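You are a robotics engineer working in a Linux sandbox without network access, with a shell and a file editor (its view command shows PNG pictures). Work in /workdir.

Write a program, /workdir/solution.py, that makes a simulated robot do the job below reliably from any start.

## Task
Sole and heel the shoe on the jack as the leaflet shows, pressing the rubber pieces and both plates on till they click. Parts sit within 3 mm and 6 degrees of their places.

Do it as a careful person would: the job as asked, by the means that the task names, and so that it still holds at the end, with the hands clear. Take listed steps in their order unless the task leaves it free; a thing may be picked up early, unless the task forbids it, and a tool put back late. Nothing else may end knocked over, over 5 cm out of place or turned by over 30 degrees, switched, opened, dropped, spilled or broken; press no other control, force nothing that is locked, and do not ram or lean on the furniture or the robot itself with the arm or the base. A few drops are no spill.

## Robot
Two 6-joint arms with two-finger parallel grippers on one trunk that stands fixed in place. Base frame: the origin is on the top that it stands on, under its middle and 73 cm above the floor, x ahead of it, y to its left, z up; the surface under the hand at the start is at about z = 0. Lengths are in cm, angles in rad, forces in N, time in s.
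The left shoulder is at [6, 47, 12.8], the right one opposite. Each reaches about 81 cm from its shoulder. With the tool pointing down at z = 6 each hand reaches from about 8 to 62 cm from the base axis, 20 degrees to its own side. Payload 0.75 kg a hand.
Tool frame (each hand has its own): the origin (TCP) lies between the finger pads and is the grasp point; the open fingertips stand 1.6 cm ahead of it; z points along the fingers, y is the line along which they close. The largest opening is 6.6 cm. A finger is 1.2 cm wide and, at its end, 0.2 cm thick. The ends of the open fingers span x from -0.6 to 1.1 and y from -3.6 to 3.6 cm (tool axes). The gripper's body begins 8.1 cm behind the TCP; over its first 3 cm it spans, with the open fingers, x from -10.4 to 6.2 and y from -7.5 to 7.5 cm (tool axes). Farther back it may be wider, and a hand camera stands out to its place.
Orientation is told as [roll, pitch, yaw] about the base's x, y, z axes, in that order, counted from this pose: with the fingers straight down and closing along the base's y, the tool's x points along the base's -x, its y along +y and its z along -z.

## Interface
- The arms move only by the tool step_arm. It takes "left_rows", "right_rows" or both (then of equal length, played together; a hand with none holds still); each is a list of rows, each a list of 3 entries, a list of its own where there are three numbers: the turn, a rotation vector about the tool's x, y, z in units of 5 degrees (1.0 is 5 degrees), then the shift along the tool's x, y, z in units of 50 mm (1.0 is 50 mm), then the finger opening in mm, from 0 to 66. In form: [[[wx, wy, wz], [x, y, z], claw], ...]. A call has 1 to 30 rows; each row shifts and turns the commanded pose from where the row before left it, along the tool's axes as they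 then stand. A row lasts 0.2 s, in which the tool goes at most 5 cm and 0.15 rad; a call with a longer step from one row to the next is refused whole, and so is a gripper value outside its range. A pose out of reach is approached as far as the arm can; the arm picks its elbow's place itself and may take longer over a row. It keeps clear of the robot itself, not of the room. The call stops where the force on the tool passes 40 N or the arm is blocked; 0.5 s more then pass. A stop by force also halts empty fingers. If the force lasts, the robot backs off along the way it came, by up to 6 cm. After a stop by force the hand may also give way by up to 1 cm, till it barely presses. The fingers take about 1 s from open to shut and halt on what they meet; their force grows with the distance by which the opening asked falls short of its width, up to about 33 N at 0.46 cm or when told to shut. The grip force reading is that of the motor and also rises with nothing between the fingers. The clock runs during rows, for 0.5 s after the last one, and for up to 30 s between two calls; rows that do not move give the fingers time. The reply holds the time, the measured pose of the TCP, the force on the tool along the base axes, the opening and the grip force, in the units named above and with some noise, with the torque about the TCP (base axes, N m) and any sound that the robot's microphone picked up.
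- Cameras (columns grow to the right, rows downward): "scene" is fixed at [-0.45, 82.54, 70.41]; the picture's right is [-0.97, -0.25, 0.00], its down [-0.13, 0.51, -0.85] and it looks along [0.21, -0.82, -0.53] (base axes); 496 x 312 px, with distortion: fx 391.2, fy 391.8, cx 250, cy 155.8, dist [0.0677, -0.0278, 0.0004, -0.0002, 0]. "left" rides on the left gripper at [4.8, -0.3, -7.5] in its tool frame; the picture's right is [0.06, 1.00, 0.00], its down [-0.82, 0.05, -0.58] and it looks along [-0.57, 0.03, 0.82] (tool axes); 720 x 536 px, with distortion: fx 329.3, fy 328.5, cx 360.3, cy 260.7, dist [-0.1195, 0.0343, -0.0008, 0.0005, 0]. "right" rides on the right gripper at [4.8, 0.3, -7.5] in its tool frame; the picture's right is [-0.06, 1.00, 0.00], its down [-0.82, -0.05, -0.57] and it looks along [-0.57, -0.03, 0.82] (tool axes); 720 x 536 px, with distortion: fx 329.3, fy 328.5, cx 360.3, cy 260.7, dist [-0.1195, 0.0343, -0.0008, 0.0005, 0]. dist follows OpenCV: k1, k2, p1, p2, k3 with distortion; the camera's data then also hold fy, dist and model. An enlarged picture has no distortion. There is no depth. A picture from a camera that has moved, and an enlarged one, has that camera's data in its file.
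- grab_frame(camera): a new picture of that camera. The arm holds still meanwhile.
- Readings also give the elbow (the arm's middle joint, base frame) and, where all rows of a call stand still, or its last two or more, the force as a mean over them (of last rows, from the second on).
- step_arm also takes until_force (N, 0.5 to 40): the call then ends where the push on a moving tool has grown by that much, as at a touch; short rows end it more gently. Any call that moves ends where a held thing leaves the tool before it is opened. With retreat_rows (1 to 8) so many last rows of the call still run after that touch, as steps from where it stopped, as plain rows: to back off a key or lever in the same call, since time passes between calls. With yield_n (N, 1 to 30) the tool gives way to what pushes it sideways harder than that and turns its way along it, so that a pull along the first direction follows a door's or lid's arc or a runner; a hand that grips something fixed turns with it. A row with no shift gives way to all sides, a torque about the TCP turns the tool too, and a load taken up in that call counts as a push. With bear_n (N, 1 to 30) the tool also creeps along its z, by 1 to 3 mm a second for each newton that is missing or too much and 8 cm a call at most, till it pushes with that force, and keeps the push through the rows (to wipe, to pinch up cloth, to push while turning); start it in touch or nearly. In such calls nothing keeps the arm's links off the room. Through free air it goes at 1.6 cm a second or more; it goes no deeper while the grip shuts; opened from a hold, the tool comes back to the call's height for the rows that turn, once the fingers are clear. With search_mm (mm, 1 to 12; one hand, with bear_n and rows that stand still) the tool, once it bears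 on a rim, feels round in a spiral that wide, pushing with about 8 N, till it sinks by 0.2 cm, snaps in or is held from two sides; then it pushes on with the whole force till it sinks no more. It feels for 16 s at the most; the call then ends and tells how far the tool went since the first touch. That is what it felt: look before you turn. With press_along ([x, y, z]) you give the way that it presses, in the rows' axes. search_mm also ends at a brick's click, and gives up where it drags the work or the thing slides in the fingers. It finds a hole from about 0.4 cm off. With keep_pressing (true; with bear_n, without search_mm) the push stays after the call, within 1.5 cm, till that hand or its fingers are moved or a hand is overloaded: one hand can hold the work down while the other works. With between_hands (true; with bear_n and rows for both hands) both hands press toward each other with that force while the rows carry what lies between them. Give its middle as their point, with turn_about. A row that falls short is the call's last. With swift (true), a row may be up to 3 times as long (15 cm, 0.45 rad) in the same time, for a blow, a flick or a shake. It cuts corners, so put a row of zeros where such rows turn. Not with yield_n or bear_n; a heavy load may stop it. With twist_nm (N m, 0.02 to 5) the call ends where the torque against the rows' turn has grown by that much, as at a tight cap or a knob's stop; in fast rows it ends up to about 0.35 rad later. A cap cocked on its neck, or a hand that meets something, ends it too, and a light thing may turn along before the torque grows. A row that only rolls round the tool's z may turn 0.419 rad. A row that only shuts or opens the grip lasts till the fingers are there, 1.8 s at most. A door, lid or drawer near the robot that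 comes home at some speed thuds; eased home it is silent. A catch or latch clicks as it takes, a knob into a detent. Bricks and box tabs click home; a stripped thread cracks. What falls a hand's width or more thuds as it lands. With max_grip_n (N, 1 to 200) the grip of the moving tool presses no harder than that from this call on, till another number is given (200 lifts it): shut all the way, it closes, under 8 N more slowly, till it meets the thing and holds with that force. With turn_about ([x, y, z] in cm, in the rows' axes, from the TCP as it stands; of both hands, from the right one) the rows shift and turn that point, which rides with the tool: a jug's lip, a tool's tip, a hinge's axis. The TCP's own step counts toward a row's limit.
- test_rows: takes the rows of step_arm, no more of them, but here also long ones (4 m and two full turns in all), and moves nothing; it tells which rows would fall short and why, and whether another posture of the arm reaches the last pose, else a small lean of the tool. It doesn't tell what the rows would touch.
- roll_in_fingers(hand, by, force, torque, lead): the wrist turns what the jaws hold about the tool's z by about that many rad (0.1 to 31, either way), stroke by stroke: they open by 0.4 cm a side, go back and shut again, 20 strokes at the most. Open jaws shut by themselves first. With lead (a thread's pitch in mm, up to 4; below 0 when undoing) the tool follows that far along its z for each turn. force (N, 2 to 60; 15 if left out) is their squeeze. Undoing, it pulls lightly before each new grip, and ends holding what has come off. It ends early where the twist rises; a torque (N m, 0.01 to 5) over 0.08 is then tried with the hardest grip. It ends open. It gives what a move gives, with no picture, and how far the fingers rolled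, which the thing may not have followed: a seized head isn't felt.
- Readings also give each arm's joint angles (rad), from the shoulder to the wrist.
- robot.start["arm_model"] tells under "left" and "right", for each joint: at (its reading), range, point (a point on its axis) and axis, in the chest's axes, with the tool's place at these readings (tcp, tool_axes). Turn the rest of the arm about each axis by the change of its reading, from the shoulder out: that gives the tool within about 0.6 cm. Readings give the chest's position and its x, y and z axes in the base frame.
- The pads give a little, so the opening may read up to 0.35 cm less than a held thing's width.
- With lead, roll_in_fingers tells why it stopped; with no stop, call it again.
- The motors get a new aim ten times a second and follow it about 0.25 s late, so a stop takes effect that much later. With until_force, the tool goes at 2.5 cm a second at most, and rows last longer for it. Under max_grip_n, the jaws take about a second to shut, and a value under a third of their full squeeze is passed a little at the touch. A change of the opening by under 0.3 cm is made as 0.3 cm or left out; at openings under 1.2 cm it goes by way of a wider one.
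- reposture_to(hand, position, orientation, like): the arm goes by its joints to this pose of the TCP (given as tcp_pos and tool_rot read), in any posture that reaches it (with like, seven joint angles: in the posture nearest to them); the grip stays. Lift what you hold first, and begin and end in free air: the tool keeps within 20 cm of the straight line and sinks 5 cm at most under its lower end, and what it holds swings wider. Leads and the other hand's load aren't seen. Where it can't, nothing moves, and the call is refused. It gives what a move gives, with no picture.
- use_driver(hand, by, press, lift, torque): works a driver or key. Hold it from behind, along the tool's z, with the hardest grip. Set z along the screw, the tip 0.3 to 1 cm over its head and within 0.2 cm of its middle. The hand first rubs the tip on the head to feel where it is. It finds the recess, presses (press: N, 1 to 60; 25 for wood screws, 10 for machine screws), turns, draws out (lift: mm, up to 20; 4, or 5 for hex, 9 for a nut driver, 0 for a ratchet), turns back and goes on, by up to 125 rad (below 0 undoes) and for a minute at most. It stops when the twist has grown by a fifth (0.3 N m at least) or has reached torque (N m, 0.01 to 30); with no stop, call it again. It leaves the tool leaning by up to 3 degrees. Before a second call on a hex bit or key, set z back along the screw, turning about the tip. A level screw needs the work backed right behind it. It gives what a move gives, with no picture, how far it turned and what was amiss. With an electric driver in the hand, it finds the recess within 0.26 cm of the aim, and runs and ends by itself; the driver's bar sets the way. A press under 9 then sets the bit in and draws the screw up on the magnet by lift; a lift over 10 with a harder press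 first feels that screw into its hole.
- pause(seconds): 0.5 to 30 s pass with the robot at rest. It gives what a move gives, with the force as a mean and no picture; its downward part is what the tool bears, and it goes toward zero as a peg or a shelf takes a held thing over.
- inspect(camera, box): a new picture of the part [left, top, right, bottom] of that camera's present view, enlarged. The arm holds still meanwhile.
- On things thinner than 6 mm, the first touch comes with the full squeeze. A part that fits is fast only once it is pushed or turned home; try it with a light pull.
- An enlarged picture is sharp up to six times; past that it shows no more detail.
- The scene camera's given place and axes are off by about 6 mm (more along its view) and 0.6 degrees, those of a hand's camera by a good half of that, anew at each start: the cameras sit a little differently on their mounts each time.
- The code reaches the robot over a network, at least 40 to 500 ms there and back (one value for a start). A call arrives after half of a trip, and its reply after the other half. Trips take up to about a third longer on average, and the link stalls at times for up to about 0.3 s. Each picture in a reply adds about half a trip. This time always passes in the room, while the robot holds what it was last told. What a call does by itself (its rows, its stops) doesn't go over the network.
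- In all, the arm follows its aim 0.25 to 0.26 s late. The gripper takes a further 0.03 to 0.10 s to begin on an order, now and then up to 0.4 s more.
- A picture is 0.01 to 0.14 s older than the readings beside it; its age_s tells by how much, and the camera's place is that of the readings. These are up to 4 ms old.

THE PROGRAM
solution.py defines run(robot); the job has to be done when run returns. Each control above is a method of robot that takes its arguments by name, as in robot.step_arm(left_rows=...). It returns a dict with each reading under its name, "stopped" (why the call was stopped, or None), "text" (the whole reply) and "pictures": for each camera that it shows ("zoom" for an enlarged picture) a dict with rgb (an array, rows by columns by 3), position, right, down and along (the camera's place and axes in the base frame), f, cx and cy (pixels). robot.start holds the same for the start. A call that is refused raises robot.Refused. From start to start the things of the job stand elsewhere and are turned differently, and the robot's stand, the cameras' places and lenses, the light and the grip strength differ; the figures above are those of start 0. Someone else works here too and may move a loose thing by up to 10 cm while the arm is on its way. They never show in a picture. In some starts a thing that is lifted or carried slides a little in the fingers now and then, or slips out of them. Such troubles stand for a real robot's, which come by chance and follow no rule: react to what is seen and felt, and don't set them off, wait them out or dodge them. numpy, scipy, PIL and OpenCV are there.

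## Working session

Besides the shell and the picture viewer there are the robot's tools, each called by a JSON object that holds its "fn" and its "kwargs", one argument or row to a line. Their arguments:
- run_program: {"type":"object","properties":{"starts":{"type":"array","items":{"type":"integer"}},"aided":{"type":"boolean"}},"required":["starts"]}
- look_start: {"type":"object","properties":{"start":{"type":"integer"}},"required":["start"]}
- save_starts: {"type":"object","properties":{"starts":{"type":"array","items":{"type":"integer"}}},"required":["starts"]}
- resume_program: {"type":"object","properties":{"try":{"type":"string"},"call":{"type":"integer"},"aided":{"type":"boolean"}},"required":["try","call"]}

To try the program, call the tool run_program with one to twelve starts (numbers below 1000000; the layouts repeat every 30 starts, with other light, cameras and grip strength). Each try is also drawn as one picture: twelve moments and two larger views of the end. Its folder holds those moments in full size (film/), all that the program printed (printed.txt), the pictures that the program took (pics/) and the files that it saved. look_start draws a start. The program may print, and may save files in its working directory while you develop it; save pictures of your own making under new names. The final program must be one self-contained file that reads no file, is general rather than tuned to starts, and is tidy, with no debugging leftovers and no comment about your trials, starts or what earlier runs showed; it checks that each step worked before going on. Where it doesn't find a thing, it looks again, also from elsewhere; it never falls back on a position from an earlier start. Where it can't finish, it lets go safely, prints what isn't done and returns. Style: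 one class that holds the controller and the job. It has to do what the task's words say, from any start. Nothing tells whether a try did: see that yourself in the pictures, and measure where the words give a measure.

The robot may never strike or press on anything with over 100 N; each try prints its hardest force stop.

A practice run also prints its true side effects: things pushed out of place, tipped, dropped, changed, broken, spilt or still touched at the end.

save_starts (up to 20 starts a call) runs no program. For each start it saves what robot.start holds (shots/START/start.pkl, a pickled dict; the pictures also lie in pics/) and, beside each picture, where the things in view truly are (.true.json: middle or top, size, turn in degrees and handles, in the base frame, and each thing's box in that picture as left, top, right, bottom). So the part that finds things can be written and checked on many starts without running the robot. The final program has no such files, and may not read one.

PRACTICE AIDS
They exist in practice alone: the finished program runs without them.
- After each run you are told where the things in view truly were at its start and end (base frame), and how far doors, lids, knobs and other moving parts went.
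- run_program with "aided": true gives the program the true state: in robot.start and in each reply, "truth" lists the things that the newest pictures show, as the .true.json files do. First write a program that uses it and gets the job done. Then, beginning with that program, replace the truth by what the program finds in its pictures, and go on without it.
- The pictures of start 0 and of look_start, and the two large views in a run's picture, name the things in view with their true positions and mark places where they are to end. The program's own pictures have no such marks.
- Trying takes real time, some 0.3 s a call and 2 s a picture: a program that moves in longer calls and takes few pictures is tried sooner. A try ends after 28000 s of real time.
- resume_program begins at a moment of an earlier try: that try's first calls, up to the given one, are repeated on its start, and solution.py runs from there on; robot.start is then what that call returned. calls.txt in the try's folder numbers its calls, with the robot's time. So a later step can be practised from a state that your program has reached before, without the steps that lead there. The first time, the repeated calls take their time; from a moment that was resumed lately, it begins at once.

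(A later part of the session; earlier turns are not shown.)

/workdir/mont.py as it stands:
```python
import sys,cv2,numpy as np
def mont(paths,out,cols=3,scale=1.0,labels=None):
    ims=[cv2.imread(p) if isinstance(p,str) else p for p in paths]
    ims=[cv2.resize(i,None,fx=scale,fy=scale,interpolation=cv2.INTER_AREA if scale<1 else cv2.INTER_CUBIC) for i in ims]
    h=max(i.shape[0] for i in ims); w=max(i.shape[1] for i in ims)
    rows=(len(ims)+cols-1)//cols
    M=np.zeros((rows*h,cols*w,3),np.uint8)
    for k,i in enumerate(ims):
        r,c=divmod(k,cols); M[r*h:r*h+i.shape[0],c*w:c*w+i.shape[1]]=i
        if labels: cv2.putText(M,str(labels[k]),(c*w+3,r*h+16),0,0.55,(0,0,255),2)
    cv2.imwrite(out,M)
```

View /workdir/v/a.png

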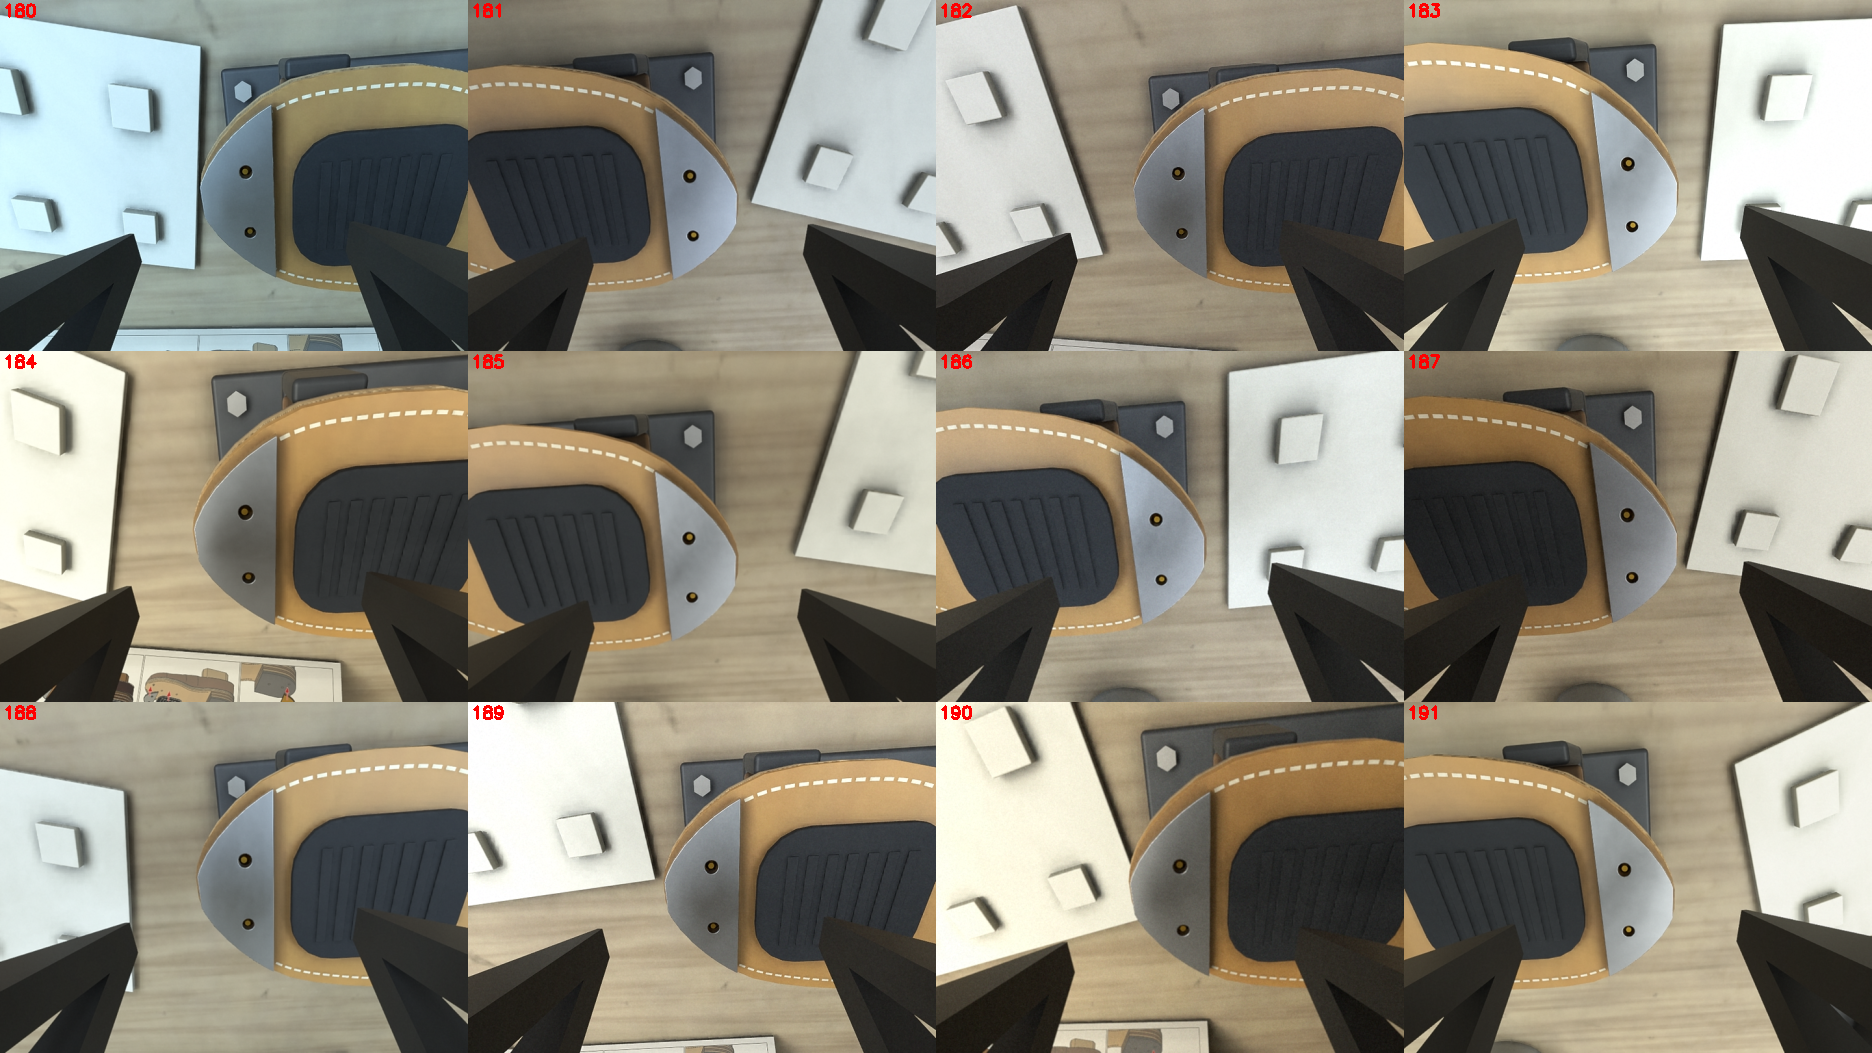

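```bash
cd /workdir && sed -n 1,420p src/e_job2.py
```

```text
    def forget(self, thing):
        """A thing is not, or no longer, where it was thought to be; only a sure place tells where to seek it."""
        self.hints = [hint for hint in self.hints if hint.part.name != thing.part.name
                      or norm(hint.pose[:2, 3] - thing.pose[:2, 3]) > 2.5]
        if thing.sure:
            thing.last, thing.looked = thing.pose, []
        thing.pose, thing.view = None, None

    def look_at(self, target, distance, aslant=0.0):
        """Bring the camera of whichever hand gets there to look at a point; gives that arm, or None."""
        for arm in self.arms if target[1] > 0 else self.arms[::-1]:
            if self.go_look(arm, target, distance, None, aslant):
                return arm
        return None

    def seek_on_shoe(self, thing):
        """Look whether a thing that was lost over the shoe lies on it."""
        self.shoe = self.home
        part, seat = thing.part, self.shoe @ self.seat_of(thing.part)
        arm = self.look_at(seat[:3, 3], 14 + part.size, 0.25)
        if arm is not None:
            view = self.photo(arm, carry(seat, part.rim + 5 * unit(part.rim * [1, 1, 0])))
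            guesses = [(seat, 1.5), (shift(z=1.0) @ seat, 5.0), (shift(*thing.last[:2, 3] - seat[:2, 3], 2.2) @ seat, 5.0)]
            best = max((recognise(view, part, guess, half) for guess, half in guesses), key=lambda result: result.merit)
            self.say("on shoe", view.n, "merit %.2f colour %.2f" % (best.merit, best.colour), (inv(seat) @ best.pose)[:3, 3])
            # The bare shoe has the outsole's shape and colour, but it shows the shank.
            shank = judge(view, SHANK, self.shoe @ SHANK.seat, [0.01] * 3 + [0.2] * 3, 0.3)
            bare = part is OUTSOLE and shank.colour > 0.3 and under(part, best.pose, [shank.pose[:3, 3]])[0]
            if best.merit > 0.55 and best.colour > 0.3 and best.pose[2, 3] > seat[2, 3] - 2 and not bare:
                absorb(thing, view, best)

    def seek(self, thing):
        """Look for a thing until there is a hint of it: about where it last was, all over, and under the outsole."""
        if thing.pose is not None:
            return
        spots = [tuple(inv(frame)[:2, 3]) for frame, _ in self.furniture["boards"]] + SPOTS[6:] + SPOTS[:6]
        if thing.last is not None:
            x, y, z = thing.last[:3, 3]
            if z > SEAT_HEIGHT - 2 and gaps(self.furniture["shoe"], np.array([[x, y, SEAT_HEIGHT]]))[0] < 4:
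                self.seek_on_shoe(thing)
                x, y, _ = carry(self.shoe, carry(inv(self.shoe), (x, y, 0)) * [1, 0, 0])
                near = [carry(shift(x, y) @ turn(z=turn_of(self.shoe)[2]), (0, side, 0))[:2] for side in (12, -11)]
            else:
                near = [(x, y)]
            spots = near + sorted(spots, key=lambda spot: norm(np.subtract(spot, (x, y))))
        for spot in spots:
            if thing.pose is None and all(norm(np.subtract(spot, other)) > 3 for other in thing.looked):
                thing.looked.append(spot)
                self.survey([np.add(spot, [(0, 0), (3, -4), (-2, 4)][self.searches])], 0.55 - 0.1 * self.searches)
        if thing.pose is None:
            self.searches, thing.looked = self.searches + 1, []
            outsole = self.things[LEAFLET_ORDER.index(OUTSOLE)]
            if self.searches == 1 and outsole.pose is not None and not outsole.done:
                self.move(outsole, True)
            raise Halt(f"the {thing.part.name} was not found")

    def examine(self, arm, thing, half):
        """Measure a loose thing from where the hand is; false if it is not seen there."""
        part = thing.part
        around = carry(thing.pose, part.rim + half * unit(part.rim * [1, 1, 0]))
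        view = self.photo(arm, around) if thing.pose[2, 3] > SEAT_HEIGHT - 3 else self.table_view(arm, around)
        result = recognise(view, part, thing.pose, half)
        self.say("examine", view.n, part.name, "merit %.2f sup %.2f seen %.2f" % (result.merit, result.support, result.seen), result.pose[:3, 3], "slant %.1f" % np.degrees(slant(result.pose)))
        if result.merit > 0.45:
            absorb(thing, view, result)
            thing.support = result.support
        return result.merit > 0.45

    # ------------------------------------------------------------------------ planning how to hold a thing

    def seat_of(self, part):
        """A part's place in the shoe frame; one with pegs follows the layer that has the holes for them."""
        if not part.pegs:
            return part.seat
        base, _ = footing(self.layers, part)
        return base.pose @ inv(base.part.seat) @ part.seat

    def above_ground(self, points):
        return gaps([TABLE] + self.furniture["boards"], points).min()

    def efforts(self, holds, pose, among, costs=0.0, blocks=None, inertia=0.0, every=False):
        """What each hold of a part at this pose costs each arm on top of some costs; infinite where it cannot be had.

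        Only the holds marked in among are looked at. Given blocks, the room for the hand counts too:
        for every hold, or just until the cheapest is known; the more often no hold was found, the less room will do.
        inertia is the cost of moving the joints there.
        """
        tools = pose @ holds.tool
        flattest = -0.3 if abs(pose[2, 2]) < 0.5 else -0.55
        costs = np.where(among & (tools[:, 2, 2] < flattest), costs, np.full((2, 1), np.inf))
        for arm, row in zip(self.arms, costs):
            left = np.isfinite(row)
            if left.any():
                q, above = (self.joints_for(arm, shift(z=height) @ tools[left]) for height in (0, 3))
                possible = in_range(q, 0.08) & in_range(above, 0.06)
                row[left] += np.where(possible, strain(above) + inertia * norm(above - arm.q, axis=1), np.inf)
        least, need = np.inf, np.interp(self.stumped, (1, 5), (0.85, 0.25))
        for side, k in sorted(np.argwhere(np.isfinite(costs)), key=lambda at: costs[tuple(at)]) if blocks else ():
            if costs[side, k] > least and not every:
                break
            arm, opening = self.arms[side], min(holds.width[k] + 1.0, OPEN)
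            sunk = max(-self.above_ground(fingertips(tools[k], opening)), 0)
            way = [pose @ holds.gate[k] @ shift(z=-4), shift(z=0.45 + sunk) @ tools[k]]
            way += [shift(z=0.45 + sunk) @ pose @ holds.gate[k]] * bool((holds.gate[k] != holds.tool[k]).any())
            room = min(self.clearance(arm, self.joints_for(arm, tool), blocks, opening, slack=0.8) for tool in way)
            roomy = self.clearance(arm, self.joints_for(arm, way[0]), self.furniture["shoe"], opening, slack=9.0)
            costs[side, k] += 2 * max(1.2 - room, 0) + 0.5 * max(2.5 - roomy, 0) + sunk if room > need else np.inf
            least = min(least, costs[side, k])
        return costs

    def waysides(self, thing, blocks):
        """Places to put a thing down: its pose when let go, its pose at rest, and whether it is dragged there.

        A thing that lies on its side or face is let go at such a slant that it falls the right way up.
        """
        part = thing.part
        body = np.vstack([part.rim[::4], part.inner])
        hindrance = min(gaps(blocks, carry(shift(z=0.6) @ thing.pose, body)).min(), 0.0)
        for distance, way in itertools.product((2.5, 5), np.arange(8) * np.pi / 4):
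            pose = shift(distance * np.cos(way), distance * np.sin(way)) @ thing.pose
            if part is OUTSOLE and gaps(blocks, carry(shift(z=0.6) @ pose, body)).min() >= hindrance:
                yield pose, pose, True

        def rested(lie, drop=0.0):
            lie = lie @ part.lies[0]
            return shift(z=drop - carry(lie, np.vstack([part.rim, part.rim + [0, 0, part.thick], part.feet]))[:, 2].min()) @ lie

        flat, lean = rested(part.topples), lean_of(part, thing.pose)
        ways = [(rested(np.eye(4)), flat)]
        if lean > 1.1:
            axis = np.array([1.0, 0, 0]) if part is SHANK else turn(z=part.grips[0][2])[:3, 1]
            slants = [(0.85, 0.0)] + [(1.2, 1.5), (1.33, 0.0)] * (part is not SHANK)
            ways = [(rested(turn(*sign * angle * axis), drop), flat) for angle, drop in slants for sign in (1, -1)]
            ways += [(rested(turn(x=np.pi)),) * 2] * bool(lean > 2.3)
        others = [entry for entry in blocks if entry is not TABLE]
        for x, y, yaw in itertools.product(range(13, 48, 4), range(-40, 41, 4), np.arange(12) * np.pi / 6):
            place = shift(x, y) @ turn(z=yaw)
            points = carry(place @ flat, body)
            if points[:, 0].min() > 7 and gaps(others, points).min() > 1.2 + 2 * (lean > 1.1):
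                for (release, rest), twin in itertools.product(ways, part.twins[:2]):
                    yield place @ release @ twin, place @ rest, False

    def plan(self, thing, aside=False):
        """The best arm and hold to bring a thing to its seat, or else to a place on the way; None if there is none.

        With aside, the thing is only to be got out of the way.
        """
        part, holds = thing.part, thing.holds
        others = self.standing(thing)
        blocks = [TABLE] + others
        start = self.efforts(holds, thing.pose, holds.up @ thing.pose[2, :3] > 0.55,
                             holds.cost + thing.pick_setbacks, blocks, 0.04, True)
        if np.isinf(start).all():
            return None
        seats = [self.seat_of(part) @ twin for twin in part.twins]
        ends = np.array([self.efforts(holds, self.home @ seat, holds.firm & (holds.up @ seat[2, :3] > 0.9),
                                      thing.seat_setbacks, blocks, every=True) for seat in seats])

        # Of the ways round that look the same, the one that turns it least is preferred.
        turns = np.array([norm(turn_of(inv(thing.pose) @ self.home @ seat)) for seat in seats])
        ends += 0.5 * (turns - turns.min())[:, None, None] * (part is CORK)

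        def choice(costs, **more):
            side, k = np.unravel_index(costs.argmin(), costs.shape)
            return Record(arm=self.arms[side], tool=holds.tool[k], gate=holds.gate[k], width=holds.width[k],
                          up=holds.up[k], cost=costs.min(), **more)

        best = min((choice(start + end, seat=seat) for seat, end in zip(seats, ends)), key=lambda plan: plan.cost)
        best.cost = np.inf if aside else best.cost
        # From its face a thing is turned over with a hold that is tilted far.
        overturning = (holds.up[:, 2] < -0.9) & (holds.tool[:, 2, 2] < 0.76)
        onward = holds.cost + np.minimum(ends.min(axis=0), np.where(overturning, 2 * DETOUR, np.inf))

        def by_way_of(release, rest, dragged, blocks=None):
            first = self.efforts(holds, release, holds.firm | dragged, start, blocks)
            second = self.efforts(holds, rest, holds.up @ rest[2, :3] > 0.55, onward, blocks).min()
            cramped = 0.1 * max(9 - gaps(others, rest[None, :3, 3] + [0, 0, 12])[0], 0)
            return choice(0.5 * first + second + DETOUR + cramped + 0.005 * norm(rest[:3, 3] - thing.pose[:3, 3]),
                          seat=None, goal=release, rest=rest, dragged=dragged)

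        if best.cost > DETOUR + 0.3:
            ways = [way for way in self.waysides(thing, blocks) if not aside or norm(way[1][:3, 3] - thing.pose[:3, 3]) > 12]
            for least, k in sorted((by_way_of(*way).cost, k) for k, way in enumerate(ways))[:150]:
                if least > best.cost - 0.1:
                    break
                best = min(best, by_way_of(*ways[k], blocks), key=lambda plan: plan.cost)
        return best if np.isfinite(best.cost) else None

    # ------------------------------------------------------------------------ taking a thing

    @contextlib.contextmanager
    def trying(self, thing, plan, setbacks):
        """An arm and a hold that come to nothing are less likely to be chosen the next time."""
        try:
            yield
        except Halt:
            alike = np.exp(-np.square(thing.holds.tool - plan.tool).sum(axis=(1, 2)))
            setbacks[int(plan.arm is self.right)] += 0.2 + 0.3 * alike
            raise

    def look_over(self, thing):
        """Measure a thing from above, with whichever hand gets there; false if it is not seen."""
        arm = self.look_at(thing.pose[:3, 3], 14 + thing.part.size, 0.3)
        return arm is not None and self.examine(arm, thing, 2.5)

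    def look_astride(self, thing, plan):
        """Measure a thing from both sides of a hold, with the hand that is to take it; false if it is not seen."""
        arm, holds, seen = plan.arm, [thing.pose @ plan.tool, thing.pose @ plan.gate], False
        self.park(self.other(arm))
        arm.opening = OPEN
        blocks = self.blocks(arm)
        for side in (1, -1):
            for aside, back, hold in itertools.product((2.2, 0), (5, 8, 4), holds):
                q = self.joints_for(arm, hold @ shift(0, side * aside, -back))
                if in_range(q) and self.clearance(arm, q, blocks, OPEN) > 1.0:
                    self.travel(arm, q)
                    seen |= self.examine(arm, thing, 1.0 if seen else 2.5)
                    break
        return seen

    def approach(self, thing, aside):
        """Come near a thing and measure it; gives the plan to take it, or None."""
        plan = self.plan(thing, aside)
        if plan is None:
            if self.look_over(thing):
                plan = self.plan(thing, aside)
            elif aside or all(other.part is not OUTSOLE for other in self.neighbours(thing)):
                self.miss(thing)
        for _ in range(3):
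            if plan is None:
                break
            arm, before = plan.arm, thing.pose @ plan.tool
            self.say("plan", thing.part.name, arm.name, "cost %.2f" % plan.cost, "tilt %.0f" % np.degrees(np.arccos(-(plan.up @ plan.tool[:3, 2]))), plan.tool[:3, 3], "w %.2f" % plan.width, "" if plan.seat is not None else ("via", plan.goal[:3, 3], plan.dragged))
            with self.trying(thing, plan, thing.pick_setbacks):
                seen = self.look_astride(thing, plan)
            if not seen and not self.look_over(thing):
                self.miss(thing)
            plan = self.plan(thing, aside)
            if plan is not None and plan.arm is arm and norm(turn_of(inv(before) @ thing.pose @ plan.tool)) < 0.6:
                break
        return plan

    def miss(self, thing):
        self.forget(thing)
        raise Halt(f"the {thing.part.name} is not where it was")

    def neighbours(self, thing):
        """The loose things that lie on or against this one, the nearest first."""
        rim = carry(thing.pose, thing.part.rim[::3])
        shares = [(under(other.part, other.pose, rim, 1.0).mean(), other) for other in self.things
                  if other is not thing and other.pose is not None and not other.done]
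        return [other for share, other in sorted(shares, key=lambda entry: -entry[0]) if share > 0.1]

    def look_again(self, arm, thing):
        """Measure a thing once more from close over it."""
        before = thing.pose
        if not self.examine(arm, thing, 1.0) or departure(thing.part, thing.pose, before) > 1.5:
            raise Halt(f"the {thing.part.name} has moved")
        thing.pose = min((thing.pose @ twin for twin in thing.part.twins), key=lambda pose: norm(pose - before))

    def feel_face(self, thing, plan):
        """Touch a plate with the shut fingertips, since pictures tell the height of shiny things poorly."""
        arm, opening = plan.arm, plan.arm.opening
        face = thing.pose @ shift(*(thing.part.thick - thing.part.bite) * plan.up) @ plan.tool
        arm.opening = 0.0
        self.settle(arm, shift(z=0.7) @ face, face[:3, 3], [0.03] * 3 + [0.1, 0.1, 0.2], 3)
        self.grip(arm, 0.0)
        height = thing.pose[2, 3] + self.feel(arm, face)
        self.glide(arm, shift(z=1.1) @ face)
        self.grip(arm, opening)
        self.look_again(arm, thing)
        self.say("felt", "%.3f" % (height - thing.pose[2, 3]))
        thing.pose = as_felt(thing.view, thing.pose, height - thing.pose[2, 3])

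    def straddle(self, thing, plan):
        """Bring the open fingers down on both sides of a thing: well past its edge, or else onto the ground."""
        arm, part = plan.arm, thing.part
        ground = self.above_ground(fingertips(thing.pose @ plan.tool, arm.opening))
        grounded = ground < part.bite + 0.35
        if part.shiny and part.press and plan.seat is not None and not grounded:
            self.feel_face(thing, plan)
        # On the ground the upper finger must not pass over the edge of a thing that leans.
        level = turn(x=grounded * np.clip((thing.pose @ plan.tool)[2, 1], -0.1, 0.1))
        tool, gate = thing.pose @ plan.tool @ level, thing.pose @ plan.gate @ level
        pivot, up = gate[:3, 3], thing.pose[:3, :3] @ plan.up
        self.settle(arm, shift(*(part.thick + 0.4) * up) @ gate, pivot, [0.015] * 3 + [0.08, 0.08, 0.3])
        if part.gates:
            if self.lower(arm, gate, True) > part.thick - part.bite:
                raise Halt(f"the fingers came down on the {part.name}")
            self.glide(arm, tool, 0.6, rest=1, learn=False)
            self.settle(arm, tool, pivot, [0.04] * 3 + [0.25, 0.25, 0.15], 3)
        if grounded:
            deep = shift(z=-0.15 - 0.4 * self.give(arm) - max(ground, 0)) @ tool
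        else:
            room = thing.pose[2, 3] - (self.shoe @ self.seat_of(part))[2, 3] if self.astray(thing) < 4 else np.inf
            deep = tool @ shift(z=min(thing.deeper if plan.seat is not None else 0.4, max(room - 0.15, 0)))
        if self.lower(arm, deep, not grounded) < -0.12:
            self.settle(arm, deep, pivot, [0.03] * 3 + [0.15, 0.15, 0.08], 2)
        self.say("at part", "ground %.2f" % ground, twist_between(self.tool(arm), tool, pivot), arm.force)
        if self.tool(arm)[2, 3] > deep[2, 3] + 0.12:
            self.relax(arm)
            if grounded and part.press:
                underside = carry(thing.pose, np.vstack([part.rim, part.feet]))[:, 2].min()
                higher = fingertips(self.tool(arm), arm.gap)[:, 2].min() - underside
                thing.pose = as_felt(thing.view, thing.pose, np.clip(higher, -0.35, 0.35))

    def pick(self, thing, plan):
        arm, part = plan.arm, thing.part
        arm.opening = min(plan.width + 1.0, OPEN)
        self.travel(arm, self.joints_for(arm, thing.pose @ shift(*(part.thick + 1.0) * plan.up) @ plan.gate))
        self.look_again(arm, thing)
        self.straddle(thing, plan)
        tool, thing.view = self.tool(arm), None
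        self.grip(arm, 0.0, max_grip_n=part.squeeze)
        self.say("gripped", arm.gap, plan.width, twist_between(self.tool(arm), tool, tool[:3, 3]), arm.force)
        if not max(plan.width * (1 - 0.25 * part.soft) - 0.6, 0.1) < arm.gap < plan.width + 0.35:
            raise Halt(f"the fingers missed the {part.name}")
        # The closing fingers centre the part and set its sides along their pads.
        pinch = inv(tool) @ thing.pose @ plan.tool
        pinch = shift(pinch[0, 3], 0, pinch[2, 3]) @ turn(y=turn_of(pinch)[1])
        arm.held = Record(thing=thing, part=part, pose=pinch @ inv(plan.tool), width=plan.width, gap=arm.gap,
                          origin=thing.pose, taken=self.tool(arm), gauge=None)
        self.forget(thing)
        lift = 1.0 if plan.seat is None and plan.dragged else 3.3
        rim = carry(thing.last, part.rim)
        nearest = tower_gaps(arm.side, rim).argmin()
        away = unit((rim[nearest] - shoulder(arm.side)) * [1, 1, 0]) * np.clip(1.5 - tower_gaps(arm.side, rim)[nearest], 0, lift)
        self.glide(arm, shift(*lift * unit(thing.last[:3, :3] @ plan.up + [0, 0, 1]) + away) @ self.tool(arm))

    def nudges(self, thing):
        """Ways to turn a thing, or to draw it along the ground, under the fingertips so that it can be taken."""
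        part, holds = thing.part, thing.holds
        others = self.standing(thing)
        blocks = [TABLE] + others
        pose = min((thing.pose @ flip for flip in half_turns(part.thick, 0)), key=slant)
        pegs = part.feet if thing.pose[2, 2] < 0 else ()
        touches = touches_at((0, 0, part.thick), np.arange(-0.8, 0.81, 0.2), part.rim, pegs)
        first = self.efforts(touches, pose, True, touches.cost, blocks, every=True)
        body = np.vstack([part.rim[::3] + [0, 0, part.thick], part.inner])
        hindrance = min(gaps(others, carry(pose, body)).min(), 0.2)
        slides = [(0, 0)]
        if self.above_ground(carry(pose, part.rim)) < 0.6:
            slides += [(far * np.cos(way), far * np.sin(way)) for far in (4, 8, 12) for way in np.arange(8) * np.pi / 4]
        for (x, y), angle in itertools.product(slides, (0, -0.45, 0.45, -0.8, 0.8, -1.2, 1.2)):
            twist = np.r_[0, 0, angle, x, y, 0]
            moves = [twisted(np.eye(4), share * twist, pose[:3, 3]) for share in (1, 0.7, 0.35)]
            if not twist.any() or min(gaps(others, carry(move @ pose, body)).min() for move in moves) < hindrance:
                continue
            full, partly = (self.efforts(holds, move @ thing.pose, holds.up @ thing.pose[2, :3] > 0.55, holds.cost, blocks).min()
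                            for move in moves[:2])
            tools = pose @ touches.tool
            turning = np.abs([self.joints_for(arm, moves[0] @ tools) - self.joints_for(arm, tools) for arm in self.arms])
            costs = np.where(turning.max(axis=2) < 2.0, first + full + 0.3 * min(partly, 6), np.inf)
            for move in moves[::2]:
                costs = costs + self.efforts(touches, move @ pose, np.isfinite(costs), touches.cost, blocks, every=True)
            side, k = np.unravel_index(costs.argmin(), costs.shape)
            if np.isfinite(costs.min()):
                yield Record(cost=costs.min() + 0.3 * abs(angle) + 0.05 * np.hypot(x, y), twist=twist, arm=self.arms[side],
                             tool=inv(thing.pose) @ pose @ touches.tool[k], opening=touches.width[k] + 1.0)

    def nudge(self, thing):
        """Shift a thing that cannot be taken as it lies; gives the arm that did it."""
        stroke = min(self.nudges(thing), key=lambda way: way.cost, default=None)
        if stroke is None:
            self.forget(thing)
            raise Halt(f"there is no hold on the {thing.part.name}")
        arm = stroke.arm
        self.say("nudge", arm.name, stroke.twist, "cost %.2f opening %.1f" % (stroke.cost, stroke.opening), stroke.tool[:3, 2])
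        self.park(self.other(arm))
        arm.opening = OPEN
        self.travel(arm, self.joints_for(arm, shift(z=2.0) @ thing.pose @ stroke.tool))
        self.look_again(arm, thing)
        tool, middle = thing.pose @ stroke.tool, thing.pose[:3, 3]
        self.grip(arm, stroke.opening)
        self.settle(arm, shift(z=0.7) @ tool, middle, [0.02] * 3 + [0.15, 0.15, 0.3], 4)
        pressed = shift(z=self.feel(arm, tool) - 1.2 * self.give(arm)) @ tool
        self.follow(arm, [self.joints_for(arm, twisted(pressed, share * stroke.twist, middle))
                          for share in np.linspace(0, 1, 12)], 0.5, rest=1, learn=False)
        self.say("   nudged", twist_between(tool, self.tool(arm), middle), arm.force)
        thing.pose, thing.view = twisted(thing.pose, stroke.twist, middle), None
        self.glide(arm, shift(z=3) @ self.tool(arm), learn=False)
        return arm

    def put_down(self, arm, tool, dragged=False):
        """Set the held thing on the table, with the tool at this pose."""
        if dragged:
            self.glide(arm, shift(z=1.0) @ tool)
        else:
            self.travel(arm, self.joints_for(arm, shift(z=2.5) @ tool))
        self.lower(arm, shift(z=0.1) @ tool)

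    def let_go(self, arm):
        """Open the fingers and lift them; from a part on the pins that leaves them little room they first slide off."""
        opening = arm.held.width + 0.55
        thing = self.lose(arm)
        thing.pose = thing.last
        self.grip(arm, opening, max_grip_n=200)
        if lean_of(thing.part, thing.pose) > 0.6:
            # The lower finger would lift a slanting thing back up.
            self.glide(arm, self.tool(arm) @ shift(z=-2.2), 1.5, learn=False)
        for far in (-3.0, 3.6) if thing.part.gates and self.astray(thing) < 1.5 else ():
            tool = shift(*far * self.home[:3, 0]) @ self.tool(arm)
            q = self.joints_for(arm, tool)
            if in_range(q) and self.clearance(arm, q, self.blocks(arm), slack=2.0) > 0.5:
                self.glide(arm, tool, learn=False)
                break
        self.glide(arm, shift(z=1.5) @ self.tool(arm), 1.5)
        arm.opening = OPEN
        self.glide(arm, shift(z=2.5) @ self.tool(arm), 2.0)

    # ------------------------------------------------------------------------ setting it on the shoe

    def check_hold(self, view):
        """Measure how the held part sits in the fingers, where it may have slid or drooped."""
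        arm, held = view.arm, view.arm.held
        own = Record(**{**vars(view), "pose": arm.mount})
        shape = squeezed(held.part, min((arm.gap + 0.09) / held.width, 1.0)) if held.part.soft else held.part
        depth, enough, margin = (0.04, 0.78, 0.07) if held.gauge is None else (0.004, 0.62, 0.15)
        best = judge(own, shape, held.pose, [0.008, 0.08, 0.03, 0.15, 0.03, depth], 0.15)
        if best.support < enough:
```

```bash
cd /workdir && cat > t10.py <<'E'
import glob,sys
from mont import mont
def show(r,a,b,step,out):
    p=sorted(glob.glob('runs/%s/pics/*.png'%r))[a:b:step]
    mont(p,out,8,0.32,[x.split('/')[-1][:3] for x in p]);print(len(p))
if __name__=='__main__': show(sys.argv[1],*map(int,sys.argv[2:5]),sys.argv[5])
E
python t10.py 048_start190 44 116 1 v/a.png; python t10.py 048_start183 14 70 1 v/b.png
```

```text
72
56
```

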